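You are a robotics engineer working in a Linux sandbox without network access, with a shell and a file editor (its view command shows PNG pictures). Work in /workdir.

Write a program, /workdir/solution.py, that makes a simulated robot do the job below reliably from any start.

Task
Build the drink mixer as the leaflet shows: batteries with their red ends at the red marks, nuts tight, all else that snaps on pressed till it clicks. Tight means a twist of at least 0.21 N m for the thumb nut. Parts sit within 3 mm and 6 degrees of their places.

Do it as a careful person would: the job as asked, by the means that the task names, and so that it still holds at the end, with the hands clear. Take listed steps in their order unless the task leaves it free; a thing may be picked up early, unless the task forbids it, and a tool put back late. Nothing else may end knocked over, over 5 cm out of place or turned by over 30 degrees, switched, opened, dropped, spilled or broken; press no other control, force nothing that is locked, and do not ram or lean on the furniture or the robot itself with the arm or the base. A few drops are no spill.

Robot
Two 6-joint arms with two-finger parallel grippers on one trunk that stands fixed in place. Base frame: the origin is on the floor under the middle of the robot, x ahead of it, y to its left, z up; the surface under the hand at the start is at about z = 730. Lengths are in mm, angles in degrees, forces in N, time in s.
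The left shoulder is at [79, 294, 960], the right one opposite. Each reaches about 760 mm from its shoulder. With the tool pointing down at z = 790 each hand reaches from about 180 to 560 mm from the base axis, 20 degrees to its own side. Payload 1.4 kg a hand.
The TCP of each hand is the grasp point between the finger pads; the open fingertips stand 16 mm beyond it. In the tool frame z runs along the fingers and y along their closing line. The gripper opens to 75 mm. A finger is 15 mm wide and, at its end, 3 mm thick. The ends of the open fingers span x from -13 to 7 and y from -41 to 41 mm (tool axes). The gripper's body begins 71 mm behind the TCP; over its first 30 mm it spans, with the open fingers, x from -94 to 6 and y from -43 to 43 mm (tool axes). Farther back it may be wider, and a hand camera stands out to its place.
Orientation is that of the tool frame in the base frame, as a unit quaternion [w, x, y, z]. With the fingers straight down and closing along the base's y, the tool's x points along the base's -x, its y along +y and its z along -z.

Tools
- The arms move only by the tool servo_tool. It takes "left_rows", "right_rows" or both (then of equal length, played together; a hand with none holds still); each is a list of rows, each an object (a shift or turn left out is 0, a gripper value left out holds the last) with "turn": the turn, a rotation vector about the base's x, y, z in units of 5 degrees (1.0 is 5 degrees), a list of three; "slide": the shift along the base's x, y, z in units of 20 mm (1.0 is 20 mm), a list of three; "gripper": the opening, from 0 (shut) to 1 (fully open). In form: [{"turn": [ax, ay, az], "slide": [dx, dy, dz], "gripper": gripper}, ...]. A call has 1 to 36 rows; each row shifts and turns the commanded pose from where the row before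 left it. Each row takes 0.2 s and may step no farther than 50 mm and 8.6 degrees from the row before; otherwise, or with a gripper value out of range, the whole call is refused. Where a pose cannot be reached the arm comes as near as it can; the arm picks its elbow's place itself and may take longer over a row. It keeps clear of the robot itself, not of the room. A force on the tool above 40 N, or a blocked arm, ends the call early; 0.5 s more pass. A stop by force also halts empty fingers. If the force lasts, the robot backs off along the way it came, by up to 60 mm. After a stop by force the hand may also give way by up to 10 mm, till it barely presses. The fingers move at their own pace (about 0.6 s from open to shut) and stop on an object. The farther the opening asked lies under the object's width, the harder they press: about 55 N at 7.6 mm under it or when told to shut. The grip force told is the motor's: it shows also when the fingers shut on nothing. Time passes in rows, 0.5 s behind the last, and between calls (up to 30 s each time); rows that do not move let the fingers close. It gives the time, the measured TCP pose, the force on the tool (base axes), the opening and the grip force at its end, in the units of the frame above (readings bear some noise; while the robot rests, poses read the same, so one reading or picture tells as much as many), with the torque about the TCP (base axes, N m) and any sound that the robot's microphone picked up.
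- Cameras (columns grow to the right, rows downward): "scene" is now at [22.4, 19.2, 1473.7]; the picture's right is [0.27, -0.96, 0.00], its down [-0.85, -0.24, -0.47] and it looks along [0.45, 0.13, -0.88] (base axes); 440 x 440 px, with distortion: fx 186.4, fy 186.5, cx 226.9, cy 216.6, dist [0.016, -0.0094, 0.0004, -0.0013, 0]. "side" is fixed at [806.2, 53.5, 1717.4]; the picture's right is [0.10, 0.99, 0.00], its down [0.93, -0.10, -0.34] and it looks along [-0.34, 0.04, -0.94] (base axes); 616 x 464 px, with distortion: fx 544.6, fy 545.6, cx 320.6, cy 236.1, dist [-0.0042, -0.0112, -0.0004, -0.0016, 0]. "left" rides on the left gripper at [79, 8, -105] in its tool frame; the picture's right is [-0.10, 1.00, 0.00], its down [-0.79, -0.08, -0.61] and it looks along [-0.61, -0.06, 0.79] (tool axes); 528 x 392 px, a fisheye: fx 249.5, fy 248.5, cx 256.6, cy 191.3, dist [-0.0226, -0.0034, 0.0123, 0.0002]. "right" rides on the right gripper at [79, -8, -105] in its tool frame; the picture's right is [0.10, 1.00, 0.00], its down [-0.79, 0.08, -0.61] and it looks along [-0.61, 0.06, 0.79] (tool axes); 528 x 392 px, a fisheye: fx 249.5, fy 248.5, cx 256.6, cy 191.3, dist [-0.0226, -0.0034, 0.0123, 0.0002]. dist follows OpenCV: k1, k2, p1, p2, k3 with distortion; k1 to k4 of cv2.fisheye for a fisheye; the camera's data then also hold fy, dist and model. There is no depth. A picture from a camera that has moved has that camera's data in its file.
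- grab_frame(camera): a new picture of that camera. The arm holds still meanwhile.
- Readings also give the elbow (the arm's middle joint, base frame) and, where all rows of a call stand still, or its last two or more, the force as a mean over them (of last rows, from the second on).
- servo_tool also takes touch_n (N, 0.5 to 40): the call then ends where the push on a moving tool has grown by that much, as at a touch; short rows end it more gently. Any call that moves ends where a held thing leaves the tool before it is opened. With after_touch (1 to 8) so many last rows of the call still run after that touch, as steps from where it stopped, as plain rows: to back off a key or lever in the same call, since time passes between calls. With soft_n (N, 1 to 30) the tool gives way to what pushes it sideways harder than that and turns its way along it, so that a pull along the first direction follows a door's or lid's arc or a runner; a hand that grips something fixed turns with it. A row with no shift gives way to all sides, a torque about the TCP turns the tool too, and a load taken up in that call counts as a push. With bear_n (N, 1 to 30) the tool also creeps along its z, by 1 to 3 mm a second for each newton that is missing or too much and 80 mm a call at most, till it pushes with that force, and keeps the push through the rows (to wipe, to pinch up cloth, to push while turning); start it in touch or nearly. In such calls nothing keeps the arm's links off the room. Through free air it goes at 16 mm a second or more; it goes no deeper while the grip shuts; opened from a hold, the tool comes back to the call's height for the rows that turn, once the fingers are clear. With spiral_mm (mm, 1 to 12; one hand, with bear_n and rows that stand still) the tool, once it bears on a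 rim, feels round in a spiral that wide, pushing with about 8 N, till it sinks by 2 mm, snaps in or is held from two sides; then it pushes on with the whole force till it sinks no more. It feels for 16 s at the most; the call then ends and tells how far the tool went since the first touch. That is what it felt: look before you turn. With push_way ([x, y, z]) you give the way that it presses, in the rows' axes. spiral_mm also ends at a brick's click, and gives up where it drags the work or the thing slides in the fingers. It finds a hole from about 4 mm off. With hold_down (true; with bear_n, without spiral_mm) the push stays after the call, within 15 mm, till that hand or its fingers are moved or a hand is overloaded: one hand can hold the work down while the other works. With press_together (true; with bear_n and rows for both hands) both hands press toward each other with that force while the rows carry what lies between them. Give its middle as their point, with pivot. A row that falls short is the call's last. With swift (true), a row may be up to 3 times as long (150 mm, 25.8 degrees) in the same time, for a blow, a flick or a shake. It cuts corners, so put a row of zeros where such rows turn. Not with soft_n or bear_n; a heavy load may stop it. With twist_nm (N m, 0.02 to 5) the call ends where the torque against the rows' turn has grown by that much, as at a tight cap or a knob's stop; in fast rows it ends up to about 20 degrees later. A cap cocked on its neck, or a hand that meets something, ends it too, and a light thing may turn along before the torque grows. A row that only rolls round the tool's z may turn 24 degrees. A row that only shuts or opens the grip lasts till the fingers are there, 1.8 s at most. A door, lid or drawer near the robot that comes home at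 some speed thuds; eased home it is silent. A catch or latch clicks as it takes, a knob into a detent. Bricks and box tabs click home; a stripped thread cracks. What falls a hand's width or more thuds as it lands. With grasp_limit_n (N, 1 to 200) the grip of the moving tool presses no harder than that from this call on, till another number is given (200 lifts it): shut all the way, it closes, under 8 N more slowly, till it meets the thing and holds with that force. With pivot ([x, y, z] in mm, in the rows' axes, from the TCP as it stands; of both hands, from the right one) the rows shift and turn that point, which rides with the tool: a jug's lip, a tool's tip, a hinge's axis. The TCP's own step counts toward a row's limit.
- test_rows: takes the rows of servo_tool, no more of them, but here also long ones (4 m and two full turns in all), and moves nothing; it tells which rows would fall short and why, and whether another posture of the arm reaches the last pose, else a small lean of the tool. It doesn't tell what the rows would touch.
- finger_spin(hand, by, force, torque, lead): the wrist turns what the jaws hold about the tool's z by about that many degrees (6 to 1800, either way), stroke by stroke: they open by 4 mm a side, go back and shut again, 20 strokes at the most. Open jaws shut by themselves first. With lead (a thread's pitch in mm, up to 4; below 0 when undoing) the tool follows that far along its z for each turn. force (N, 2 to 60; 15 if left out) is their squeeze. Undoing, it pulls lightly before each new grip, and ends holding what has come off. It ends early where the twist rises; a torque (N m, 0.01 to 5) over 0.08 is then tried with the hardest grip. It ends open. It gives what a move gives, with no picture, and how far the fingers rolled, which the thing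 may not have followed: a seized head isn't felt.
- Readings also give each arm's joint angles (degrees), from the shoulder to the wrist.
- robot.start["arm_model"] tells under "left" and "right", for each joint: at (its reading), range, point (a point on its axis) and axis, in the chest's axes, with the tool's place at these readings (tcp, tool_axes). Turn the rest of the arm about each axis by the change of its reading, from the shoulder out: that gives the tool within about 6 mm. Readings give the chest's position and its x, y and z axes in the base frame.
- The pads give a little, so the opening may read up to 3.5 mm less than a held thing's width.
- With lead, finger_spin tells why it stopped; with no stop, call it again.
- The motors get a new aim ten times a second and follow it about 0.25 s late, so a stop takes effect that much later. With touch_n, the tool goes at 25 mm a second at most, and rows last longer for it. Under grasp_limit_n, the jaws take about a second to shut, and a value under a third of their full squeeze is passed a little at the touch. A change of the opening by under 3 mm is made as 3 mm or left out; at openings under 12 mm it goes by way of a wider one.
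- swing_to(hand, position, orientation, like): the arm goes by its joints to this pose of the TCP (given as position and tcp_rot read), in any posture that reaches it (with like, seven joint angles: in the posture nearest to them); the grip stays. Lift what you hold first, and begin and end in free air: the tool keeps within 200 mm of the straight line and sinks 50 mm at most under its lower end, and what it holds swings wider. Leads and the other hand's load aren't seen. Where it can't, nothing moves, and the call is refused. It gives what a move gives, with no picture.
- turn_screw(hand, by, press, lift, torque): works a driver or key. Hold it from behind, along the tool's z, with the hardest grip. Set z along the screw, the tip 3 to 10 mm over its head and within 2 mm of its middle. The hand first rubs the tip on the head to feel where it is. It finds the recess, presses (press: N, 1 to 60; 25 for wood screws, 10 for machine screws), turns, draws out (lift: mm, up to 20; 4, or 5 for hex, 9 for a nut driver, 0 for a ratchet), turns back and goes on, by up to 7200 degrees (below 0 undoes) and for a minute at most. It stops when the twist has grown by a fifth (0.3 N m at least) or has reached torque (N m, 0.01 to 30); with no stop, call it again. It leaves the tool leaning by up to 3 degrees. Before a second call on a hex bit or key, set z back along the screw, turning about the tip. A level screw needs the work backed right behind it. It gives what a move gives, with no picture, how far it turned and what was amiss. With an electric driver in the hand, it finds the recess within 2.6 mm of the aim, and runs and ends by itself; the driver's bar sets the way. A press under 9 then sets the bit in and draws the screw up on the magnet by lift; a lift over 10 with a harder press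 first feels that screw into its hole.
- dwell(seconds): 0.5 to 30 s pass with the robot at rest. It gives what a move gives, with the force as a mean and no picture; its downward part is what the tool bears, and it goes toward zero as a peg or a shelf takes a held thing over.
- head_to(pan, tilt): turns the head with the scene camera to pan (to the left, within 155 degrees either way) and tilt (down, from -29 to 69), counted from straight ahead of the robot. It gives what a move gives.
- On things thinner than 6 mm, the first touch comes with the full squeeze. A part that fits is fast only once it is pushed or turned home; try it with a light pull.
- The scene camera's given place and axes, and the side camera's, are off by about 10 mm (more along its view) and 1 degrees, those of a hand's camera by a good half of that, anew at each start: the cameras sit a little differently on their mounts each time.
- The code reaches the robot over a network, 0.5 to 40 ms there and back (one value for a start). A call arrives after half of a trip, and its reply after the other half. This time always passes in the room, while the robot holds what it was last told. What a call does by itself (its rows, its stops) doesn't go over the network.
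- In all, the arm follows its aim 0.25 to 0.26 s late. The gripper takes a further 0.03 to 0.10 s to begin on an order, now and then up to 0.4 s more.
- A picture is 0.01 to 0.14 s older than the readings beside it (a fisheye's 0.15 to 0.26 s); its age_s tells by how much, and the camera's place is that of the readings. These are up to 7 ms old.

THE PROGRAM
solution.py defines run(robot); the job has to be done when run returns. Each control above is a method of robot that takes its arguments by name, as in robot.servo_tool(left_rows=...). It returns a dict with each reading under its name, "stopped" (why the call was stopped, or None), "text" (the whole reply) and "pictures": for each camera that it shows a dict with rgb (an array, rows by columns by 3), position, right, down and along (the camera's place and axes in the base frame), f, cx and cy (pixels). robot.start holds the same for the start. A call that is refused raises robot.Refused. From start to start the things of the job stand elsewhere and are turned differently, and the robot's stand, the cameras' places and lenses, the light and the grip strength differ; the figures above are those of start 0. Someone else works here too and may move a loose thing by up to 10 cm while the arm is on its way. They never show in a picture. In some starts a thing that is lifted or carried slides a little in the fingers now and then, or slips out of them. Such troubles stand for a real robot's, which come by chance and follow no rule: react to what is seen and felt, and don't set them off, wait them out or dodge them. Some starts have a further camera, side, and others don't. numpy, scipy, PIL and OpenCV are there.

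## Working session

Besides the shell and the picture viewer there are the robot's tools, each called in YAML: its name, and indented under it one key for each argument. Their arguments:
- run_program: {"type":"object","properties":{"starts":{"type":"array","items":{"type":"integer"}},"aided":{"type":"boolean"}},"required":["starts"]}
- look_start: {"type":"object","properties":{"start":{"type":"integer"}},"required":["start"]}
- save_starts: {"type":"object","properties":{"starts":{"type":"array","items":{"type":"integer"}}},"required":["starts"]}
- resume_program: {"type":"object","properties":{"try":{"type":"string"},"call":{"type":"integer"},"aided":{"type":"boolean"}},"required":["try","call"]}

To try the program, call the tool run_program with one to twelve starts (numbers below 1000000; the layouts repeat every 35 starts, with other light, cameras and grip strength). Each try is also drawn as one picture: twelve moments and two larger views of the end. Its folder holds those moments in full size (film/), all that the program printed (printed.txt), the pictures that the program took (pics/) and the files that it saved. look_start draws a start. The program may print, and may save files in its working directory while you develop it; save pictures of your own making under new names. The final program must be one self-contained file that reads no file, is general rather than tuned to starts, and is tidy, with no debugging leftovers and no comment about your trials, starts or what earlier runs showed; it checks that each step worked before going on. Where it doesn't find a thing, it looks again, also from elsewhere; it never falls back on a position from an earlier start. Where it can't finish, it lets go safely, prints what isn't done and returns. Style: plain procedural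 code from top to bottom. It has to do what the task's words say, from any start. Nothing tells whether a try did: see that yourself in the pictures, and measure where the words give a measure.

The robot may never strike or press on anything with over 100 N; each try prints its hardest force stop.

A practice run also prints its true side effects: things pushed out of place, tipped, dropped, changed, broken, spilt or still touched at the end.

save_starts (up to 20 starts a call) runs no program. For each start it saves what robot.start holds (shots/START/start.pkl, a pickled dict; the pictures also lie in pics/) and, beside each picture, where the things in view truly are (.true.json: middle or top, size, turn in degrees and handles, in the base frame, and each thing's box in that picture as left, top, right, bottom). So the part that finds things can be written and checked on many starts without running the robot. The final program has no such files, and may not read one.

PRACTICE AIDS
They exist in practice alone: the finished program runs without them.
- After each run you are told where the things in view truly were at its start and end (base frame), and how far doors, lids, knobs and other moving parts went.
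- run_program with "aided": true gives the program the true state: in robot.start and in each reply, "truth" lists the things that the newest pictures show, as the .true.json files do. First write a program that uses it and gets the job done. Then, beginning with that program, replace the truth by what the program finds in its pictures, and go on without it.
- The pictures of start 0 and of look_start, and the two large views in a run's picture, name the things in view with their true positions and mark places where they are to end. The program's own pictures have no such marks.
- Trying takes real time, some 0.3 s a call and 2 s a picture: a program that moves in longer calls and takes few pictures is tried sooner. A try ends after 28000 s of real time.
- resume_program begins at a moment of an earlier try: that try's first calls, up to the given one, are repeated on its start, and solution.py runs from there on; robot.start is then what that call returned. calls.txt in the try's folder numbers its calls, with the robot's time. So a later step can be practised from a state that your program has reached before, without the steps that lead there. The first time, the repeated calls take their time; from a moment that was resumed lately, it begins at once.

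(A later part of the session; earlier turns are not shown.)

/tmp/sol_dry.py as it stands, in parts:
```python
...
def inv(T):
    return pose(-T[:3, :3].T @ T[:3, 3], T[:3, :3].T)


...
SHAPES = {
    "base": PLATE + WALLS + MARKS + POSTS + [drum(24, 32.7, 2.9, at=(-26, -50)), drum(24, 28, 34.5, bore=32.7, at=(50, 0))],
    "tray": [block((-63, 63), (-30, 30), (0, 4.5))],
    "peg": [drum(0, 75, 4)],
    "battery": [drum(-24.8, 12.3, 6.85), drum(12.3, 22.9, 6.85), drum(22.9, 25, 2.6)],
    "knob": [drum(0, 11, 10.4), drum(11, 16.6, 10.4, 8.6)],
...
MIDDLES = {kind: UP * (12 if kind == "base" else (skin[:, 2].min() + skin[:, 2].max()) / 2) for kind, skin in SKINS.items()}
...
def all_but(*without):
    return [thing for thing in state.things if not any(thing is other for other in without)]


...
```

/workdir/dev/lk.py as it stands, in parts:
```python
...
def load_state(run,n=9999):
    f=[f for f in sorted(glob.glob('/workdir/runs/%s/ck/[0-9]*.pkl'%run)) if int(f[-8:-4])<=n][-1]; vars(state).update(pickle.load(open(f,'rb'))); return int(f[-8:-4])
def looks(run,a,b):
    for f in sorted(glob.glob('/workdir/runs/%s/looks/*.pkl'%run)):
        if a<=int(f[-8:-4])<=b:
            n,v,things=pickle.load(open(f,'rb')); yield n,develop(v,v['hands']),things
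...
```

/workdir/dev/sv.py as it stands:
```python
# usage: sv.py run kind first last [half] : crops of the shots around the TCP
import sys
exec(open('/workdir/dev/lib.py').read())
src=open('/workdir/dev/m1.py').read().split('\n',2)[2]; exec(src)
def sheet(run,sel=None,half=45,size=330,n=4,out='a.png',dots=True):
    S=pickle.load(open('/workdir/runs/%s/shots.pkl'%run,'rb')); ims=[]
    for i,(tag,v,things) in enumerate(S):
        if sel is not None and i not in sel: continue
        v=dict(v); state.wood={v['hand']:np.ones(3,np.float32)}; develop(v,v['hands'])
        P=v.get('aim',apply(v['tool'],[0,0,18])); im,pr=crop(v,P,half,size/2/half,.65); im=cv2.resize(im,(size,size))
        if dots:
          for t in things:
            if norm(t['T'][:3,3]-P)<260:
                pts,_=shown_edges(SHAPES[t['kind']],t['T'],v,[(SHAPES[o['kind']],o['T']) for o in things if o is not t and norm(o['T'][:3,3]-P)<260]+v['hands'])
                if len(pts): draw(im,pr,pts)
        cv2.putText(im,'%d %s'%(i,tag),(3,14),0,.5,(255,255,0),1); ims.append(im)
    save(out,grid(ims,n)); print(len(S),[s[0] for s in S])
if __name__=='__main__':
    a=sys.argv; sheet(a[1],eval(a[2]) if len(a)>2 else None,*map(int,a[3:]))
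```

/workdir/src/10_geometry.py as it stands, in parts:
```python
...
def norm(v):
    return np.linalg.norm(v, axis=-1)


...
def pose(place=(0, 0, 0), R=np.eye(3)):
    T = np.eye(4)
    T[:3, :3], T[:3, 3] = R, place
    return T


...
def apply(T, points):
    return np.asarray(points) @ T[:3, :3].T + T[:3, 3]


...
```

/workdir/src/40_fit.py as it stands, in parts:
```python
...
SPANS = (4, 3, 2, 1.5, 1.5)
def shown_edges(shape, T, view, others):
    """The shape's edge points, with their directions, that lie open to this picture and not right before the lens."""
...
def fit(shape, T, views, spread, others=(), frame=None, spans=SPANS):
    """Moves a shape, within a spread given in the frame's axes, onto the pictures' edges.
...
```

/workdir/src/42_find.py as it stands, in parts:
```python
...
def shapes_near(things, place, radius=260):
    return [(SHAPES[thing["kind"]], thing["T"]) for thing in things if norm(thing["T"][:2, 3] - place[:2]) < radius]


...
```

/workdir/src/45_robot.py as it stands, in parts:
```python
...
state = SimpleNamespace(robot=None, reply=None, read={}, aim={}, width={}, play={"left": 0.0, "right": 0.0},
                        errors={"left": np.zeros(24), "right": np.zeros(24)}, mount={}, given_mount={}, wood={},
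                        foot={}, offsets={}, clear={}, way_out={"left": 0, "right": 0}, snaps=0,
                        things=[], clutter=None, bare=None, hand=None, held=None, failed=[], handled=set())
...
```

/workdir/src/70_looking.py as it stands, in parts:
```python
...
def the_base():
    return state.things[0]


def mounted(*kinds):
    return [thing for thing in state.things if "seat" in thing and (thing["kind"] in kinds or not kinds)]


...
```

run_program:
  starts: [282,283,284,285,286,289,290,291,292]

```text
start 282: the program ran to its end; ended at 2609 s after 1877 calls; force stops 0; side effects: none; picture: runs/043_start282/film.png
truly, at the start (base frame, mm): mixer base middle [496.0, -7.0, 815.0], turned -86.0 degrees; drip dish middle [569.0, 269.0, 736.0], turned 79.0 degrees; steel beaker middle [557.0, 173.0, 775.0], turned -90.0 degrees; motor bridge middle [263.0, -169.0, 736.0], turned -170.0 degrees; post sleeve middle [425.0, -347.0, 795.0], turned -90.0 degrees; buffer ring middle [336.0, 77.0, 734.0], turned 124.0 degrees; post sleeve middle [475.0, -347.0, 795.0], turned -90.0 degrees; buffer ring middle [382.0, -53.0, 734.0], turned 85.0 degrees; whisk middle [394.0, -194.0, 786.0], turned -14.0 degrees; mixer battery middle [247.0, 225.0, 737.0], turned -126.0 degrees; mixer battery middle [214.0, 32.0, 737.0], turned 16.0 degrees; mixer battery middle [271.0, -33.0, 737.0], turned 19.0 degrees; mixer battery middle [297.0, 139.0, 737.0], turned -133.0 degrees; thumb nut middle [309.0, -357.0, 737.0], turned -34.0 degrees; thumb nut middle [558.0, -204.0, 737.0], turned -5.0 degrees; battery cover middle [424.0, 290.0, 740.0], turned -93.0 degrees
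truly, at the end (base frame, mm): mixer base middle [495.0, -7.0, 815.0], turned -86.0 degrees; drip dish middle [499.0, -58.0, 760.0], turned 88.0 degrees; steel beaker middle [499.0, -60.0, 804.0], turned -174.0 degrees; motor bridge middle [499.0, -57.0, 874.0], turned 94.0 degrees; post sleeve middle [502.0, -111.0, 811.0], turned -24.0 degrees; buffer ring middle [502.0, -111.0, 884.0], turned 70.0 degrees; post sleeve middle [496.0, -3.0, 811.0], turned -100.0 degrees; buffer ring middle [496.0, -2.0, 884.0], turned 29.0 degrees; whisk middle [499.0, -56.0, 836.0], turned -7.0 degrees; mixer battery middle [532.0, 82.0, 761.0], turned -86.0 degrees; mixer battery middle [476.0, 78.0, 761.0], turned -87.0 degrees; mixer battery middle [504.0, 80.0, 761.0], turned -87.0 degrees; thumb nut middle [502.0, -111.0, 896.0], turned 22.0 degrees; thumb nut middle [495.0, -3.0, 896.0], turned -56.0 degrees; battery cover middle [490.0, 79.0, 778.0], turned -87.0 degrees; speed knob middle [444.0, 16.0, 763.0], turned 127.0 degrees
Trouble: the battery slipped out of the fingers
Trouble: the battery cannot be reached
The mixer is built.

start 283: the program ran to its end; ended at 2366 s after 1662 calls; force stops 0; side effects: none; picture: runs/043_start283/film.png
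truly, at the start (base frame, mm): mixer base middle [513.0, -65.0, 815.0], turned 94.0 degrees; drip dish middle [653.0, 219.0, 736.0], turned -21.0 degrees; steel beaker middle [561.0, 140.0, 775.0], turned -80.0 degrees; motor bridge middle [396.0, -259.0, 736.0], turned -180.0 degrees; post sleeve middle [425.0, -397.0, 795.0], turned -90.0 degrees; buffer ring middle [349.0, -100.0, 734.0], turned 13.0 degrees; post sleeve middle [475.0, -397.0, 795.0], turned -90.0 degrees; buffer ring middle [241.0, -142.0, 734.0], turned -98.0 degrees; whisk middle [188.0, -225.0, 786.0], turned -180.0 degrees; mixer battery middle [243.0, 86.0, 737.0], turned -114.0 degrees; mixer battery middle [348.0, 91.0, 737.0], turned -55.0 degrees; mixer battery middle [379.0, -15.0, 737.0], turned 175.0 degrees; mixer battery middle [548.0, 241.0, 737.0], turned 176.0 degrees; thumb nut middle [415.0, -325.0, 737.0], turned -72.0 degrees; thumb nut middle [499.0, -258.0, 737.0], turned 172.0 degrees; battery cover middle [427.0, 192.0, 740.0], turned -79.0 degrees
truly, at the end (base frame, mm): mixer base middle [457.0, -67.0, 815.0], turned 96.0 degrees; drip dish middle [451.0, -19.0, 760.0], turned -28.0 degrees; steel beaker middle [451.0, -21.0, 804.0], turned -163.0 degrees; motor bridge middle [452.0, -17.0, 874.0], turned -85.0 degrees; post sleeve middle [457.0, -71.0, 811.0], turned 19.0 degrees; buffer ring middle [446.0, 37.0, 884.0], turned 19.0 degrees; post sleeve middle [446.0, 37.0, 811.0], turned 19.0 degrees; buffer ring middle [457.0, -71.0, 884.0], turned -18.0 degrees; whisk middle [451.0, -17.0, 836.0], turned 138.0 degrees; mixer battery middle [507.0, -148.0, 761.0], turned 96.0 degrees; mixer battery middle [424.0, -157.0, 761.0], turned 96.0 degrees; mixer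 battery middle [451.0, -154.0, 761.0], turned 96.0 degrees; mixer battery middle [479.0, -151.0, 761.0], turned 97.0 degrees; thumb nut middle [457.0, -71.0, 896.0], turned -102.0 degrees; thumb nut middle [446.0, 36.0, 896.0], turned 139.0 degrees; battery cover middle [465.0, -153.0, 778.0], turned 96.0 degrees
Trouble: the knob is not where it was
The mixer is built.

start 284: the program ran to its end; ended at 1482 s after 1019 calls; force stops 1, the hardest at 40 N; side effects: none; picture: runs/043_start284/film.png
truly, at the start (base frame, mm): mixer base middle [590.0, 28.0, 815.0], turned -90.0 degrees; drip dish middle [780.0, 316.0, 736.0], turned 46.0 degrees; steel beaker middle [675.0, 221.0, 775.0], turned -98.0 degrees; motor bridge middle [531.0, -163.0, 736.0], turned 10.0 degrees; post sleeve middle [525.0, -297.0, 795.0], turned -90.0 degrees; buffer ring middle [420.0, -28.0, 734.0], turned -178.0 degrees; post sleeve middle [575.0, -297.0, 795.0], turned -90.0 degrees; buffer ring middle [415.0, -279.0, 734.0], turned 11.0 degrees; whisk middle [347.0, -207.0, 786.0], turned 167.0 degrees; mixer battery middle [381.0, 133.0, 737.0], turned -47.0 degrees; mixer battery middle [382.0, 259.0, 737.0], turned 164.0 degrees; mixer battery middle [468.0, -44.0, 737.0], turned 83.0 degrees; mixer battery middle [476.0, 169.0, 739.0], turned -117.0 degrees; thumb nut middle [306.0, -90.0, 737.0], turned 177.0 degrees; thumb nut middle [631.0, -208.0, 737.0], turned 4.0 degrees; battery cover middle [567.0, 317.0, 740.0], turned 10.0 degrees
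truly, at the end (base frame, mm): mixer base middle [464.0, -48.0, 815.0], turned -87.0 degrees; drip dish middle [780.0, 316.0, 736.0], turned 46.0 degrees; steel beaker middle [675.0, 221.0, 775.0], turned -98.0 degrees; motor bridge middle [340.0, -322.0, 736.0], turned 134.0 degrees; post sleeve middle [525.0, -297.0, 795.0], turned -90.0 degrees; buffer ring middle [313.0, 62.0, 734.0], turned 152.0 degrees; post sleeve middle [575.0, -297.0, 795.0], turned -90.0 degrees; buffer ring middle [415.0, -279.0, 734.0], turned 11.0 degrees; whisk middle [347.0, -207.0, 786.0], turned 167.0 degrees; mixer battery middle [473.0, 39.0, 761.0], turned -87.0 degrees; mixer battery middle [417.0, 36.0, 762.0], turned -86.0 degrees; mixer battery middle [445.0, 37.0, 762.0], turned -87.0 degrees; thumb nut middle [306.0, -90.0, 737.0], turned 177.0 degrees; thumb nut middle [631.0, -208.0, 737.0], turned 4.0 degrees; battery cover middle [459.0, 38.0, 778.0], turned 93.0 degrees; speed knob middle [413.0, -25.0, 763.0], turned -91.0 degrees
Trouble: the motor is not where it was
Trouble: the dish is not where it was
Trouble: the dish is not where it was
Trouble: the hand is held back
Trouble: the dish is not where it was
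stopped for a look

start 285: the program ran to its end; ended at 2395 s after 1765 calls; force stops 0; side effects: none; picture: runs/043_start285/film.png
truly, at the start (base frame, mm): mixer base middle [595.0, 35.0, 815.0], turned -96.0 degrees; drip dish middle [760.0, 266.0, 736.0], turned -73.0 degrees; steel beaker middle [657.0, 223.0, 775.0], turned -90.0 degrees; motor bridge middle [488.0, -157.0, 736.0], turned -11.0 degrees; post sleeve middle [525.0, -297.0, 795.0], turned -90.0 degrees; buffer ring middle [695.0, -226.0, 734.0], turned 27.0 degrees; post sleeve middle [575.0, -297.0, 795.0], turned -90.0 degrees; buffer ring middle [429.0, -10.0, 734.0], turned -103.0 degrees; whisk middle [519.0, -230.0, 786.0], turned -65.0 degrees; mixer battery middle [386.0, -23.0, 737.0], turned -93.0 degrees; mixer battery middle [391.0, 189.0, 737.0], turned 100.0 degrees; mixer battery middle [462.0, 55.0, 737.0], turned 57.0 degrees; mixer battery middle [449.0, 148.0, 737.0], turned 30.0 degrees; thumb nut middle [347.0, -191.0, 737.0], turned -168.0 degrees; thumb nut middle [580.0, -238.0, 737.0], turned 87.0 degrees; battery cover middle [545.0, 301.0, 740.0], turned -98.0 degrees
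truly, at the end (base frame, mm): mixer base middle [468.0, -48.0, 815.0], turned -93.0 degrees; drip dish middle [464.0, -97.0, 760.0], turned -101.0 degrees; steel beaker middle [463.0, -99.0, 804.0], turned -169.0 degrees; motor bridge middle [465.0, -98.0, 874.0], turned -93.0 degrees; post sleeve middle [462.0, -151.0, 811.0], turned -4.0 degrees; buffer ring middle [467.0, -43.0, 884.0], turned 100.0 degrees; post sleeve middle [469.0, -44.0, 811.0], turned 0.0 degrees; buffer ring middle [462.0, -151.0, 884.0], turned 149.0 degrees; whisk middle [465.0, -98.0, 836.0], turned 36.0 degrees; mixer battery middle [459.0, 39.0, 761.0], turned -93.0 degrees; mixer battery middle [515.0, 36.0, 761.0], turned -93.0 degrees; mixer battery middle [431.0, 40.0, 761.0], turned -93.0 degrees; mixer battery middle [487.0, 37.0, 762.0], turned -94.0 degrees; thumb nut middle [462.0, -152.0, 896.0], turned 167.0 degrees; thumb nut middle [468.0, -44.0, 896.0], turned 125.0 degrees; battery cover middle [473.0, 38.0, 778.0], turned -93.0 degrees
The mixer is built.

start 286: the program ran to its end; ended at 2608 s after 1917 calls; force stops 0; side effects: none; picture: runs/043_start286/film.png
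truly, at the start (base frame, mm): mixer base middle [555.0, -115.0, 815.0], turned -92.0 degrees; drip dish middle [621.0, 187.0, 736.0], turned -90.0 degrees; steel beaker middle [607.0, 75.0, 775.0], turned -32.0 degrees; motor bridge middle [477.0, -303.0, 736.0], turned 3.0 degrees; post sleeve middle [475.0, -447.0, 795.0], turned -90.0 degrees; buffer ring middle [442.0, -19.0, 734.0], turned 125.0 degrees; post sleeve middle [525.0, -447.0, 795.0], turned -90.0 degrees; buffer ring middle [428.0, -115.0, 734.0], turned 149.0 degrees; whisk middle [300.0, -211.0, 786.0], turned -71.0 degrees; mixer battery middle [272.0, 16.0, 737.0], turned 167.0 degrees; mixer battery middle [373.0, -81.0, 737.0], turned 106.0 degrees; mixer battery middle [709.0, 181.0, 737.0], turned -113.0 degrees; mixer battery middle [430.0, -208.0, 737.0], turned -104.0 degrees; thumb nut middle [284.0, -398.0, 737.0], turned 81.0 degrees; thumb nut middle [491.0, -364.0, 737.0], turned -97.0 degrees; battery cover middle [329.0, 161.0, 740.0], turned -94.0 degrees
truly, at the end (base frame, mm): mixer base middle [418.0, -115.0, 815.0], turned -90.0 degrees; drip dish middle [418.0, -166.0, 760.0], turned -82.0 degrees; steel beaker middle [418.0, -165.0, 804.0], turned -138.0 degrees; motor bridge middle [418.0, -166.0, 874.0], turned 89.0 degrees; post sleeve middle [418.0, -111.0, 811.0], turned 29.0 degrees; buffer ring middle [418.0, -112.0, 884.0], turned -131.0 degrees; post sleeve middle [418.0, -220.0, 811.0], turned -20.0 degrees; buffer ring middle [418.0, -219.0, 884.0], turned 118.0 degrees; whisk middle [418.0, -166.0, 836.0], turned 138.0 degrees; mixer battery middle [432.0, -30.0, 761.0], turned -91.0 degrees; mixer battery middle [460.0, -30.0, 761.0], turned -90.0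 degrees; mixer battery middle [404.0, -29.0, 761.0], turned -90.0 degrees; mixer battery middle [376.0, -29.0, 761.0], turned -91.0 degrees; thumb nut middle [417.0, -219.0, 896.0], turned 76.0 degrees; thumb nut middle [418.0, -111.0, 896.0], turned -31.0 degrees; battery cover middle [418.0, -29.0, 778.0], turned -91.0 degrees
The mixer is built.

start 289: the program ran to its end; ended at 2193 s after 1627 calls; force stops 0; side effects: none; picture: runs/043_start289/film.png
truly, at the start (base frame, mm): mixer base middle [480.0, -105.0, 815.0], turned -82.0 degrees; drip dish middle [547.0, 230.0, 736.0], turned -89.0 degrees; steel beaker middle [689.0, 214.0, 775.0], turned 160.0 degrees; motor bridge middle [241.0, -262.0, 736.0], turned -3.0 degrees; post sleeve middle [425.0, -397.0, 795.0], turned -90.0 degrees; buffer ring middle [310.0, -68.0, 734.0], turned 99.0 degrees; post sleeve middle [475.0, -397.0, 795.0], turned -90.0 degrees; buffer ring middle [708.0, -340.0, 734.0], turned 150.0 degrees; whisk middle [628.0, -387.0, 786.0], turned 36.0 degrees; mixer battery middle [429.0, 36.0, 737.0], turned -151.0 degrees; mixer battery middle [262.0, -10.0, 737.0], turned 127.0 degrees; mixer battery middle [348.0, 119.0, 737.0], turned 83.0 degrees; mixer battery middle [575.0, 91.0, 737.0], turned -9.0 degrees; thumb nut middle [348.0, -356.0, 737.0], turned -34.0 degrees; thumb nut middle [511.0, -279.0, 737.0], turned -5.0 degrees; battery cover middle [314.0, 226.0, 740.0], turned 87.0 degrees
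truly, at the end (base frame, mm): mixer base middle [479.0, -106.0, 815.0], turned -82.0 degrees; drip dish middle [486.0, -156.0, 760.0], turned 174.0 degrees; steel beaker middle [485.0, -154.0, 804.0], turned 164.0 degrees; motor bridge middle [486.0, -154.0, 874.0], turned -82.0 degrees; post sleeve middle [479.0, -101.0, 811.0], turned -64.0 degrees; buffer ring middle [494.0, -208.0, 884.0], turned 17.0 degrees; post sleeve middle [495.0, -208.0, 811.0], turned -81.0 degrees; buffer ring middle [478.0, -102.0, 884.0], turned 159.0 degrees; whisk middle [486.0, -155.0, 836.0], turned 14.0 degrees; mixer battery middle [508.0, -14.0, 761.0], turned -81.0 degrees; mixer battery middle [425.0, -27.0, 761.0], turned -82.0 degrees; mixer battery middle [453.0, -23.0, 761.0], turned -82.0 degrees; mixer battery middle [481.0, -19.0, 761.0], turned -82.0 degrees; thumb nut middle [494.0, -209.0, 896.0], turned 30.0 degrees; thumb nut middle [479.0, -102.0, 896.0], turned -78.0 degrees; battery cover middle [467.0, -21.0, 778.0], turned 98.0 degrees
The mixer is built.

start 290: the program ran to its end; ended at 2521 s after 1904 calls; force stops 0; side effects: none; picture: runs/043_start290/film.png
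truly, at the start (base frame, mm): mixer base middle [556.0, 62.0, 815.0], turned -81.0 degrees; drip dish middle [709.0, 364.0, 736.0], turned 153.0 degrees; steel beaker middle [342.0, 358.0, 775.0], turned -161.0 degrees; motor bridge middle [372.0, -229.0, 736.0], turned -176.0 degrees; post sleeve middle [475.0, -247.0, 795.0], turned -90.0 degrees; buffer ring middle [372.0, 0.0, 734.0], turned 170.0 degrees; post sleeve middle [525.0, -247.0, 795.0], turned -90.0 degrees; buffer ring middle [598.0, -154.0, 734.0], turned -79.0 degrees; whisk middle [691.0, -247.0, 786.0], turned -144.0 degrees; mixer battery middle [488.0, 398.0, 737.0], turned -55.0 degrees; mixer battery middle [326.0, 76.0, 737.0], turned -77.0 degrees; mixer battery middle [424.0, -28.0, 737.0], turned -122.0 degrees; mixer battery middle [533.0, 268.0, 741.0], turned -90.0 degrees; thumb nut middle [325.0, -101.0, 737.0], turned 54.0 degrees; thumb nut middle [446.0, -127.0, 737.0], turned -5.0 degrees; battery cover middle [310.0, 225.0, 740.0], turned 95.0 degrees
truly, at the end (base frame, mm): mixer base middle [478.0, 43.0, 815.0], turned -94.0 degrees; drip dish middle [475.0, -8.0, 760.0], turned 105.0 degrees; steel beaker middle [474.0, -8.0, 804.0], turned 31.0 degrees; motor bridge middle [475.0, -7.0, 874.0], turned -94.0 degrees; post sleeve middle [471.0, -61.0, 811.0], turned -37.0 degrees; buffer ring middle [478.0, 46.0, 884.0], turned 180.0 degrees; post sleeve middle [479.0, 47.0, 811.0], turned -46.0 degrees; buffer ring middle [471.0, -61.0, 884.0], turned -112.0 degrees; whisk middle [474.0, -8.0, 836.0], turned -58.0 degrees; mixer battery middle [525.0, 126.0, 761.0], turned -93.0 degrees; mixer battery middle [470.0, 129.0, 761.0], turned -94.0 degrees; mixer battery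 middle [497.0, 128.0, 761.0], turned -94.0 degrees; mixer battery middle [442.0, 131.0, 762.0], turned -93.0 degrees; thumb nut middle [472.0, -61.0, 896.0], turned -138.0 degrees; thumb nut middle [478.0, 47.0, 896.0], turned -47.0 degrees; battery cover middle [484.0, 128.0, 778.0], turned 86.0 degrees
Trouble: the dish slipped out of the fingers
The mixer is built.

start 291: the program ran to its end; ended at 2573 s after 1886 calls; force stops 0; side effects: none; picture: runs/043_start291/film.png
truly, at the start (base frame, mm): mixer base middle [520.0, 15.0, 815.0], turned -85.0 degrees; drip dish middle [653.0, 334.0, 736.0], turned 0.0 degrees; steel beaker middle [576.0, 209.0, 775.0], turned -120.0 degrees; motor bridge middle [310.0, -168.0, 736.0], turned -91.0 degrees; post sleeve middle [425.0, -297.0, 795.0], turned -90.0 degrees; buffer ring middle [516.0, -166.0, 734.0], turned 99.0 degrees; post sleeve middle [475.0, -297.0, 795.0], turned -90.0 degrees; buffer ring middle [402.0, -155.0, 734.0], turned 34.0 degrees; whisk middle [636.0, -329.0, 786.0], turned -143.0 degrees; mixer battery middle [295.0, 115.0, 737.0], turned 123.0 degrees; mixer battery middle [269.0, 186.0, 737.0], turned -3.0 degrees; mixer battery middle [293.0, -53.0, 737.0], turned 16.0 degrees; mixer battery middle [578.0, 302.0, 737.0], turned -118.0 degrees; thumb nut middle [400.0, -102.0, 737.0], turned 157.0 degrees; thumb nut middle [404.0, -204.0, 737.0], turned -144.0 degrees; battery cover middle [403.0, 303.0, 740.0], turned -80.0 degrees
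truly, at the end (base frame, mm): mixer base middle [476.0, 38.0, 815.0], turned -79.0 degrees; drip dish middle [485.0, -12.0, 760.0], turned -32.0 degrees; steel beaker middle [486.0, -14.0, 804.0], turned 175.0 degrees; motor bridge middle [485.0, -11.0, 874.0], turned 101.0 degrees; post sleeve middle [475.0, 42.0, 811.0], turned 41.0 degrees; buffer ring middle [475.0, 41.0, 884.0], turned 169.0 degrees; post sleeve middle [495.0, -64.0, 811.0], turned -5.0 degrees; buffer ring middle [495.0, -64.0, 884.0], turned -179.0 degrees; whisk middle [486.0, -11.0, 836.0], turned -103.0 degrees; mixer battery middle [501.0, 130.0, 761.0], turned -79.0 degrees; mixer battery middle [419.0, 115.0, 761.0], turned -80.0 degrees; mixer battery middle [474.0, 125.0, 761.0], turned -79.0 degrees; mixer battery middle [446.0, 120.0, 761.0], turned -79.0 degrees; thumb nut middle [495.0, -64.0, 896.0], turned -94.0 degrees; thumb nut middle [475.0, 42.0, 896.0], turned 174.0 degrees; battery cover middle [460.0, 122.0, 778.0], turned -79.0 degrees
Trouble: the hand is held back
The mixer is built.

start 292: the program ran to its end; ended at 2482 s after 1794 calls; force stops 0; side effects: none; picture: runs/043_start292/film.png
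truly, at the start (base frame, mm): mixer base middle [501.0, 24.0, 815.0], turned -91.0 degrees; drip dish middle [553.0, 336.0, 736.0], turned 3.0 degrees; steel beaker middle [550.0, 208.0, 775.0], turned 86.0 degrees; motor bridge middle [254.0, -52.0, 736.0], turned 91.0 degrees; post sleeve middle [425.0, -297.0, 795.0], turned -90.0 degrees; buffer ring middle [340.0, 160.0, 734.0], turned -64.0 degrees; post sleeve middle [475.0, -297.0, 795.0], turned -90.0 degrees; buffer ring middle [383.0, -175.0, 734.0], turned 179.0 degrees; whisk middle [671.0, -278.0, 786.0], turned 53.0 degrees; mixer battery middle [386.0, 238.0, 741.0], turned 96.0 degrees; mixer battery middle [242.0, 189.0, 737.0], turned 79.0 degrees; mixer battery middle [659.0, 313.0, 737.0], turned 120.0 degrees; mixer battery middle [347.0, 87.0, 737.0], turned 175.0 degrees; thumb nut middle [289.0, -219.0, 737.0], turned -117.0 degrees; thumb nut middle [342.0, -197.0, 737.0], turned 82.0 degrees; battery cover middle [438.0, 341.0, 740.0], turned -77.0 degrees
truly, at the end (base frame, mm): mixer base middle [459.0, -22.0, 815.0], turned -100.0 degrees; drip dish middle [451.0, -71.0, 760.0], turned -56.0 degrees; steel beaker middle [450.0, -71.0, 804.0], turned -150.0 degrees; motor bridge middle [450.0, -70.0, 874.0], turned 79.0 degrees; post sleeve middle [440.0, -123.0, 811.0], turned -11.0 degrees; buffer ring middle [440.0, -123.0, 884.0], turned 45.0 degrees; post sleeve middle [460.0, -17.0, 811.0], turned -10.0 degrees; buffer ring middle [460.0, -18.0, 884.0], turned 95.0 degrees; whisk middle [450.0, -70.0, 836.0], turned 116.0 degrees; mixer battery middle [488.0, 60.0, 761.0], turned -100.0 degrees; mixer battery middle [433.0, 70.0, 761.0], turned -100.0 degrees; mixer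 battery middle [460.0, 65.0, 761.0], turned -100.0 degrees; mixer battery middle [516.0, 55.0, 761.0], turned -100.0 degrees; thumb nut middle [459.0, -18.0, 896.0], turned 123.0 degrees; thumb nut middle [440.0, -124.0, 896.0], turned -104.0 degrees; battery cover middle [474.0, 63.0, 778.0], turned 79.0 degrees
Trouble: the fingers missed the battery
The mixer is built.
```

```bash
cd /workdir; for s in 282 283 285 289 291; do echo == $s; awk '$2=="JOB"{on=($3=="beaker"||$3=="dish")} on' runs/043_start$s/trace.txt | grep -v "fit \|in hand\|found" | cut -c1-130; done
```

```text
== 282
674 JOB dish [558.4 285. ] [50.  0.] ('left', 7) tilt 48 330 60 merit 42
687   shut dish [ 1.4 -0.6 -0.2] [ 0.   0.2 -0.3] w 1.9
695   base [-2.2  3.1  0.1] [ 0.1 -0.3  0.2] m 0.52
698   base [0.1 0.4 0.2] [ 0.  -0.5 -0.2] m 0.47
708   touch (6, 0) 3.0 [3.  5.4 7. ] [0.  0.1 0.1] F[-11.    9.2   5.7]
724   touch (0, 0) -5.7 [ 0.7  0.9 -1.7] [ 0.2 -0.2  0.1] F[-2.1  1.8  0.3]
724   down -1.7 [ 0.7  0.9 -1.7] [ 0.2 -0.2  0.1] F[-2.1  1.8  0.3]
729   base [-0.6 -1.6  0.3] [-0.   0.5 -0.1] m 0.50
729   SITS dish [-0.3  1.   0.9] [ 0.3 -0.2 -0. ] m 0.43 0.33 c 0.09
729 CK 1027s cpu 167s
729 JOB beaker [546.1 187.9] [50.  0.] ('left', 7) tilt 28 15 15 merit 45
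743   shut beaker [-0.7 -0.5 -0.3] [ 0.1 -0.2  0.1] w 56.8
750   base [ 2.  -1.3 -0.6] [0.1 0.1 0. ] m 0.46
760   base [ 0.3  0.1 -1.1] [0.  0.1 0.2] m 0.43
769   touch (6, 0) 1.2 [6.7 2.  8.8] [ 0.3 -0.5 -0. ] F[-7.4  5.5  0. ]
780   touch (0, 0) -6.6 [-0.3  0.9  1. ] [ 0.2 -0.1 -0.1] F[-1.8  0.6 -0.9]
783   down 0.5 [0.5 1.  0.5] [ 0.3 -0.3  0.1] F[-0.5 -0.1  0.3]
792   centred [-0.7  0.   2.2] [-0.   0.1  0. ] F[ 0.7 -1.2 -0.7]
795   base [-0.6 -0.9  0.2] [ 0.  -0.1 -0.2] m 0.48
795   SITS beaker [-2.4  0.   1.1] [-0.1 -0.   0. ] m 0.63 0.64 c 0.63
795   centre [-0.1  2.4  0. ]
819   base [0.1 0.1 0.8] [-0.1 -0.1 -0. ] m 0.47
819   SITS beaker [-1.8 -0.5  1. ] [-0.1  0.2  0. ] m 0.61 0.61 c 0.82
819   centre [-0.5  1.5  0. ]
844   base [ 0.5 -1.7 -0.9] [ 0.3  0.3 -0.2] m 0.40
844   SITS beaker [-1.7 -0.7  1. ] [ 0.2 -0.2  0. ] m 0.61 0.62 c 0.69
844   centre [-0.9  1.8  0. ]
870   base [-0.1  0.2  0.2] [0.2 0.  0.1] m 0.41
870   SITS beaker [ 0.7 -0.1  1.3] [ 0.1 -0.3  0. ] m 0.61 0.61 c 0.79
870   centre [-0.2 -0.4  0. ]
871   base [-0.   0.1  0.2] [ 0.1  0.  -0. ] m 0.42
871   SITS beaker [ 0.8 -0.1  1.1] [ 0.1 -0.4  0. ] m 0.61 0.60 c 0.78
871 CK 1162s cpu 198s
== 283
644 JOB dish [646.5 216. ] [50.  0.] ('left', 6) tilt 42 330 225 merit 36
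659   shut dish [ 1.1 -0.5  0.2] [ 0.3  0.2 -0. ] w 1.0
667   base [-1.6  1.3  2.5] [-0.2  0.2 -0.1] m 0.55
671   base [-0.1  0.   0.3] [ 0.1  0.1 -0. ] m 0.55
679   touch (6, 0) -0.6 [-6.5 -5.9  3.5] [-0.6  0.6  0. ] F[-4.9  3.3  2.8]
693   touch (0, 0) -2.7 [-0.8 -1.1  1.3] [-0.3  0.3 -0.1] F[-0.7  0.3  1.6]
693   down 1.3 [-0.8 -1.1  1.3] [-0.3  0.3 -0.1] F[-0.7  0.3  1.6]
697   base [-0.4 -0.6  0.4] [-0.   0.3  0. ] m 0.56
697   SITS dish [-0.8 -0.7  1. ] [-0.1  0.3  0. ] m 0.42 0.41 c 0.08
697 CK 965s cpu 144s
697 JOB beaker [553.5 137.6] [50.  0.] ('left', 6) tilt 20 0 180 merit 56
717   shut beaker [ 0.1  0.1 -0.9] [-0.2  0.2 -0.4] w 57.0
723   base [ 1.4 -5.6 -2.3] [-0.   0.   0.1] m 0.48
726   base [0.1 0.8 0.3] [-0.2 -0.1  0.1] m 0.40
736   touch (6, 0) 1.1 [-7.4 -1.3  8.6] [-0.4  0.4 -0.1] F[-0.7  0.6  2.7]
752   touch (0, 0) -4.1 [-0.1 -0.   3.4] [-0.2  0.   0.1] F[-2.1  2.2  1.9]
764   touch (-2.3, 0) -6.4 [ 2.8 -0.   1.2] [-0.1  0.1 -0. ] F[ 0.3 -0.6  0.1]
767   down 0.2 [ 1.6 -1.   0.2] [-0.2  0.3 -0.1] F[ 1.1 -1.2  1.4]
777   centred [-0.5 -0.7  3.4] [-0.2  0.  -0. ] F[-0.8  1.   2.1]
780   base [-0.3 -0.9  0.7] [-0.1 -0.1 -0.1] m 0.46
780   SITS beaker [0.8 0.2 1.3] [ 0.  -0.5 -0. ] m 0.65 0.64 c 0.83
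780   centre [-0.2  0.3  0. ]
781   base [-0.   0.  -0.1] [-0.1  0.  -0. ] m 0.43
781   SITS beaker [0.7 0.2 1.5] [-0.1 -0.6 -0. ] m 0.64 0.64 c 0.87
781 CK 1055s cpu 164s
== 285
594 JOB dish [752.4 271.7] [50.  0.] ('left', 8) tilt 52 345 45 merit 38
618   shut dish [-0.2  0.6 -0.1] [-0.1 -0.1 -0. ] w 1.7
626   base [-0.2  0.8  0.2] [-0.   0.1  0. ] m 0.50
629   base [-0.1  0.   0.9] [ 0.2  0.1 -0.1] m 0.47
637   touch (6, 0) 0.1 [8.2 7.8 4.3] [ 0.8 -0.5  0. ] F[-3.5  3.8  2.4]
651   touch (0, 0) -2.6 [0.9 1.  1.5] [ 0.3 -0.3  0. ] F[-1.1  1.3  2.5]
651   down 1.4 [0.9 1.  1.5] [ 0.3 -0.3  0. ] F[-1.1  1.3  2.5]
655   base [ 0.2 -0.1 -0.1] [-0.   0.  -0.3] m 0.46
655   SITS dish [0.9 0.8 1.2] [ 0.4 -0.4  0. ] m 0.41 0.38 c 0.12
655 CK 931s cpu 143s
655 JOB beaker [301.7 172.5] [50.  0.] ('right', 6) tilt 20 150 165 merit 56
683   shut beaker [ 0.7 -0.3  0.1] [-0.2  0.2 -0.1] w 57.4
690   base [-1.9  1.8 -0.6] [ 0.1 -0.2  0.5] m 0.54
693   base [ 0.2  0.4 -0.7] [ 0.3 -0.   0. ] m 0.55
705   touch (6, 0) 0.9 [-6.2  2.6  8.4] [ 0.2  0.3 -0.2] F[-1.  -0.1  1.5]
717   touch (0, 0) -3.9 [-0.4  0.4  3.6] [0.1 0.2 0. ] F[0.5 0.7 2.9]
728   touch (-2.3, 0) -7.3 [ 2.5 -0.5  0.3] [ 0.2  0.1 -0.3] F[-1.2 -0.3  1.8]
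729   down 0.1 [ 2.8 -0.7  0.1] [ 0.1 -0.  -0. ] F[-1.8 -0.3  0.5]
740   centred [-1.2  0.8  3.1] [0.2 0.4 0. ] F[ 0.7 -0.8  2.6]
743   base [ 0.8 -1.3  0.3] [-0.4  0.1 -0.2] m 0.52
743   SITS beaker [-1.7 -1.1  0.4] [ 0.1  0.  -0. ] m 0.63 0.63 c 0.39
743   centre [-1.2  1.7  0. ]
761   base [ 0.1 -0.7  0.3] [ 0.1 -0.  -0. ] m 0.53
761   SITS beaker [ 0.1 -1.3  0.1] [-0.   0.3 -0. ] m 0.63 0.62 c 0.62
761   centre [-1.3 -0.3  0. ]
762   base [ 0.1 -0.   0.2] [ 0.1 -0.1 -0. ] m 0.53
762   SITS beaker [ 0.1 -1.3  0.1] [-0.   0.3  0. ] m 0.63 0.64 c 0.56
762 CK 1029s cpu 161s
== 289
454 JOB dish [546.1 229. ] [50.  0.] ('left', 7) tilt 48 60 45 merit 42
470   shut dish [1.8 0.6 0.1] [-0.   0.3  0.3] w 0.9
476   base [ 1.9  1.2 -0.3] [ 0.2 -0.  -0.1] m 0.51
480   base [-0.   0.4  0.2] [0.  0.1 0.2] m 0.49
492   touch (6, 0) 1.4 [5.2 6.  5.5] [ 0.4 -0.3  0.2] F[-0.1  0.7  1.5]
502   touch (0, 0) 1.4 [1.9 0.3 5.3] [ 0.1 -0.6  0.1] F[ 1.8 -1.1  0.1]
512   touch (-2.3, 0) 0.2 [-1.2 -1.9  4.2] [ 0.3 -0.3 -0. ] F[-0.5  2.4  0.2]
527   touch (2.3, 0) -0.9 [5.  3.9 3. ] [ 0.5 -0.8 -0.1] F[-1.9  2.   1.4]
537   touch (-1.2, 2) 6.0 [0.3 2.  9.9] [ 0.2 -0.7 -0. ] F[ 0.3 -0.2 -0.5]
551   touch (-1.2, -2) -4.7 [ 0.8 -1.7 -0.6] [ 0.2  0.  -0.2] F[-2.7  3.3  2.4]
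551   down -0.7 [ 0.8 -1.7 -0.6] [ 0.2  0.  -0.2] F[-2.7  3.3  2.4]
555   base [ 0.3 -0.3  0.2] [-0.   0.1 -0.2] m 0.55
555   SITS dish [-0.3  1.4  0.9] [ 0.5 -0.3 -0. ] m 0.43 0.39 c 0.03
555 CK 859s cpu 130s
555 JOB beaker [687.9 213.3] [50.  0.] ('left', 14) tilt 69 0 90 merit 34
575   shut beaker [-0.4  0.2  0.2] [-0.2  0.  -0.1] w 57.6
583   base [-1.6  0.4  0.1] [ 0.2 -0.3  0.3] m 0.62
586   base [-0.3 -0.2  0.3] [-0.  -0.1 -0. ] m 0.58
596   touch (6, 0) -2.5 [-0.2  8.3  5.1] [ 0.7 -0.2  0.4] F[-1.1 -1.7  1.7]
604   touch (0, 0) 4.1 [ 1.6  0.9 11.6] [ 0.3 -0.4  0.1] F[-0.3 -0.1  0. ]
617   touch (-2.3, 0) -0.4 [ 0.7 -2.5  7.1] [ 0.1 -0.2 -0.1] F[-0.6  1.1  0.3]
635   touch (2.3, 0) -4.6 [1.4 3.2 2.9] [ 0.1 -0.4  0.1] F[ 0.8 -1.4  0.8]
635   down 2.9 [1.4 3.2 2.9] [ 0.1 -0.4  0.1] F[ 0.8 -1.4  0.8]
645   centred [-0.1 -0.4  3.8] [ 0.   0.  -0.1] F[ 2.6 -4.6 -1.3]
648   base [-0.3 -0.   0.1] [0.  0.  0.1] m 0.64
648   SITS beaker [-0.6 -1.6  0.6] [-0.4 -0.1  0. ] m 0.67 0.67 c 0.12
648   centre [-1.4  0.5  0. ]
669   base [ 0.3 -0.   0.1] [-0.1 -0.  -0. ] m 0.64
669   SITS beaker [-0.9 -1.4  0.7] [-0.3 -0.1 -0. ] m 0.67 0.66 c 0.17
669   centre [-1.3  0.8  0. ]
670   base [-0.  -0.   0.2] [-0.  0. -0.] m 0.63
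670   SITS beaker [-0.9 -1.3  0.5] [-0.2 -0.2 -0. ] m 0.67 0.67 c 0.21
670 CK 963s cpu 145s
== 291
622 JOB dish [651.6 320.8] [50.  0.] ('left', 7) tilt 48 0 45 merit 43
637   shut dish [-0.5  0.9 -0.8] [ 0.1 -0.3  0.2] w 1.8
644   base [ 0.7  2.3 -0.3] [-0.1 -0.4 -0.1] m 0.47
647   base [-0.7 -1.1  0.1] [ 0.  -0.2 -0.1] m 0.47
658   touch (6, 0) 0.8 [7.1 5.6 4.9] [ 0.5 -0.6 -0. ] F[0.2 0.7 1.1]
673   touch (0, 0) -3.9 [0.  0.9 0.2] [ 0.2 -0.1  0. ] F[-2.   1.8  3.4]
673   down 0.1 [0.  0.9 0.2] [ 0.2 -0.1  0. ] F[-2.   1.8  3.4]
678   base [ 0.1 -0.6  0.1] [ 0.   0.4 -0.2] m 0.49
678   SITS dish [0.3 1.3 1.1] [ 0.3 -0.3  0. ] m 0.37 0.32 c 0.04
678 CK 904s cpu 131s
678 JOB beaker [572.9 196.1] [50.  0.] ('left', 6) tilt 20 0 15 merit 50
699   shut beaker [-0.   0.8  0.1] [-0.3 -0.1 -0.1] w 57.4
706   base [ 0.2 -1.  -0.7] [0.1 0.2 0.1] m 0.37
714   base [-0.5  0.5 -0.2] [ 0.  -0.   0.2] m 0.41
723   touch (6, 0) 1.4 [7.  1.9 9. ] [ 0.3 -0.3 -0.1] F[ 2.  -0.9  3.3]
734   touch (0, 0) -7.3 [-0.2  1.1  0.3] [ 0.2 -0.2  0.3] F[-0.7 -0.5 -0.5]
737   down 0.2 [0.8 2.1 0.3] [ 0.4 -0.3  0.1] F[0.8 0.1 1.4]
745   centred [-0.3  0.4  1.4] [-0.   0.1  0.1] F[-2.   0.5 -1.3]
748   base [ 0.4 -1.5 -1.4] [-0.2  0.2 -0.4] m 0.37
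748   SITS beaker [1.2 1.2 0.6] [ 0.1 -0.4  0. ] m 0.42 0.42 c 0.61
748   centre [ 1.2 -0.8  0. ]
765   base [ 1.  -2.5  1.6] [-0.3  0.  -0.2] m 0.43
765   SITS beaker [-2.8 -1.4  0.3] [ 0.  -0.8  0. ] m 0.46 0.44 c 0.50
765   centre [-1.8  3.3  0. ]
779   base [-0.2 -0.2 -1.2] [-0.3 -0.2  0.1] m 0.41
779   SITS beaker [ 0.6 -0.   1.1] [-0.1  0.1 -0. ] m 0.50 0.50 c 0.55
779   centre [ 0.2 -0.7  0. ]
780   base [-0.  -0.2 -0.3] [-0.3 -0.1  0.1] m 0.42
780   SITS beaker [ 0.8 -0.1  1.1] [-0.2  0.2 -0. ] m 0.50 0.50 c 0.57
780 CK 1007s cpu 154s
```

```bash
cd /workdir && cat dev/lk.py | head -50; cat dev/bf.py | head -30; grep -n '"beaker"\|"dish"' src/20_shapes.py
```

```text
# usage: lk.py RUN first last [half size ncol] : crops of the looks between these call numbers
exec(open('/workdir/dev/sv.py').read().split("def sheet")[0])
def load_state(run,n=9999):
    f=[f for f in sorted(glob.glob('/workdir/runs/%s/ck/[0-9]*.pkl'%run)) if int(f[-8:-4])<=n][-1]; vars(state).update(pickle.load(open(f,'rb'))); return int(f[-8:-4])
def looks(run,a,b):
    for f in sorted(glob.glob('/workdir/runs/%s/looks/*.pkl'%run)):
        if a<=int(f[-8:-4])<=b:
            n,v,things=pickle.load(open(f,'rb')); yield n,develop(v,v['hands']),things
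def tile(n,v,things,half=45,size=330,dots=True):
    P=apply(v['tool'],[0,0,18]); im,pr=crop(v,P,half,size/2/half,.65); im=cv2.resize(im,(size,size))
    for t in things:
        if dots and norm(t['T'][:3,3]-P)<260:
            pts,_=shown_edges(SHAPES[t['kind']],t['T'],v,[(SHAPES[o['kind']],o['T']) for o in things if o is not t and norm(o['T'][:3,3]-P)<260]+v['hands'][:2])
            if len(pts): draw(im,pr,pts)
    cv2.putText(im,str(n),(3,14),0,.5,(255,255,0),1); return im
trace=print
if __name__=='__main__':
    a=sys.argv; run=a[1]; load_state(run); x=list(map(int,a[4:]))+[45,330,4][len(a)-4:]
    save('a.png',grid([tile(*l,x[0],x[1]) for l in looks(run,int(a[2]),int(a[3]))][:16],x[2]))
exec(open('/workdir/dev/lk.py').read().split("if __name__")[0])
import time
for x in sys.argv[1:]:
    r,s,n=x.split(':'); run='%s_start%s'%(r,s); load_state(run,int(n))
    for n,view,things in looks(run,int(n),int(n)):
        state.things=things; T=the_base()['T']; firm=mounted(*FIRM)
        shape = SHAPES["base"] + [moved(piece, part["seat"][:3, 3]) for part in firm for piece in SHAPES[part["kind"]]]
        held=[t for t in things if 'G' in t and 'seat' not in t and norm((t['T']@t['G'])[:3,3]-view['tool'][:3,3])<12]
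        others = shapes_near(all_but(the_base(), *held, *firm), T[:3, 3])
        print(x,'edges',len(shown_edges(shape,T,view,[*others,*view['hands']])[0]),'z',(T[2,3]-TABLE).round(1),'tilt',tilt_of(T).round(1))
        for dz in (0,-8,8):
          for rad in (10,20):
            t0=time.time(); S=slide_onto(shape, yawed(yaw_of(T), [*T[:2, 3], TABLE+dz]), [view], rad, others)
            for spans in ((4,3,2,1.5,1.5),(8,6,4,3,2,1.5,1.5)):
                F,m=fit(shape,S,[view],[3,3,1.5,.6,.6,2],others,spans=spans); print('   ',dz,rad,spans[0],*gap(T,F),'%.2f'%m,'%.1fs'%(time.time()-t0),end='')
            print()
109:    "dish": [drum(0.8, 11.5, 30.3, bore=27.5)],
110:    "beaker": [drum(1, 90, 25.3, 29.3), drum(89.9, 90, 27.7)],
```

```bash
cd /workdir && cat > dev/bk.py <<'E'
# bk.py RUN : the beaker's offset in later looks
exec(open('/workdir/dev/lk.py').read().split("if __name__")[0])
for run in sys.argv[1:]:
    load_state(run); print(run)
    for n,view,things in looks(run,0,9999):
        state.things=things; b=mounted('beaker')
        if not b: continue
        b=b[0]; T=b['T']; others=shapes_near(all_but(b),T[:3,3])
        k=len(shown_edges(SHAPES['beaker'],T,view,[*others,*view['hands']])[0])
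        if k<60 or norm(view['T'][:3,3]-T[:3,3])>260: continue
        frame=pose(apply(T,MIDDLES['beaker']))
        F,m=fit(SHAPES['beaker'],T,[view],[2,2,.7,1,1,2],others,frame,spans=(6,)+tuple(SPANS))
        B=the_base()['T']; print('  ',n,view['hand'][0],k,apply(inv(B)@F,MIDDLES['beaker'])-[50,0,74],'%.2f'%m,'cam',apply(inv(B),view['T'][:3,3]).round())
E
python3 dev/bk.py 043_start283 043_start282 | cut -c1-100; grep "JOB\|TIGHTEN" runs/043_start283/trace.txt | tail -13 | cut -c1-100
```

```text
043_start283
   781 l 173 [0.24 0.22 1.99] 0.64 cam [156.  -7. 213.]
   841 r 79 [-0.61  0.36  0.47] 0.60 cam [-124.   52.  209.]
   900 r 121 [-2.08  0.6   1.42] 0.63 cam [-32.  22. 194.]
   1368 l 102 [-3.27  1.3   0.38] 0.60 cam [ 65.  88. 265.]
   1404 l 101 [-1.95  2.54  0.61] 0.43 cam [ 68.  87. 262.]
   1438 l 101 [-3.11  1.3   0.41] 0.60 cam [ 66.  87. 262.]
043_start282
   871 l 150 [ 0.43 -0.22  1.63] 0.61 cam [-65. -19. 213.]
   941 r 67 [-0.49  0.58  0.76] 0.63 cam [223. -56. 165.]
   1022 r 158 [ 3.2  -0.07  0.42] 0.67 cam [   7. -132.  167.]
   1235 r 108 [ 3.33 -0.75  0.41] 0.55 cam [  54. -109.  261.]
   1448 r 64 [1.64 2.33 0.86] 0.71 cam [260. -58. 116.]
   1471 r 117 [ 3.1  -0.17  0.74] 0.57 cam [   8. -126.  240.]
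   1769 r 129 [3.18 0.86 0.55] 0.57 cam [  63. -137.  187.]
   1795 r 113 [ 3.03 -0.64  0.34] 0.55 cam [  31. -123.  255.]
697 JOB beaker [553.5 137.6] [50.  0.] ('left', 6) tilt 20 0 180 merit 56
781 JOB sleeve [ 415.2 -400.3] [-4.  0.] ('right', 18) tilt 28 315 330 merit 45
841 JOB sleeve [ 465.3 -400.6] [104.   0.] ('right', 19) tilt 35 330 345 merit 43
900 JOB bridge [ 386.3 -261.4] [50.  0.] ('right', 5) tilt 10 0 0 merit 52
963 JOB ring [ 231.8 -144.3] [-4.  0.] ('right', 3) tilt 10 60 45 merit 44
1013 JOB ring [ 339.7 -102.8] [104.   0.] ('left', 2) tilt 20 210 120 merit 42
1076 JOB nut [ 405.6 -327.9] [-4.  0.] ('right', 5) tilt 10 45 300 merit 54
1129 TIGHTEN right 10 15 -165
1253 JOB nut [ 489.3 -261.2] [104.   0.] ('right', 6) tilt 20 15 270 merit 51
1320 TIGHTEN left 10 300 120
1488 JOB whisk [ 230.  -139.9] [50.  0.] ('right', 8) tilt 35 120 345 merit 46
1556 JOB motor [ 319.8 -402.8] [50.  0.] ('right', 6) tilt 20 330 345 merit 56
1609 JOB cap [ 565.5 -321.6] [50.  0.] ('right', 6) tilt 20 345 315 merit 50
```

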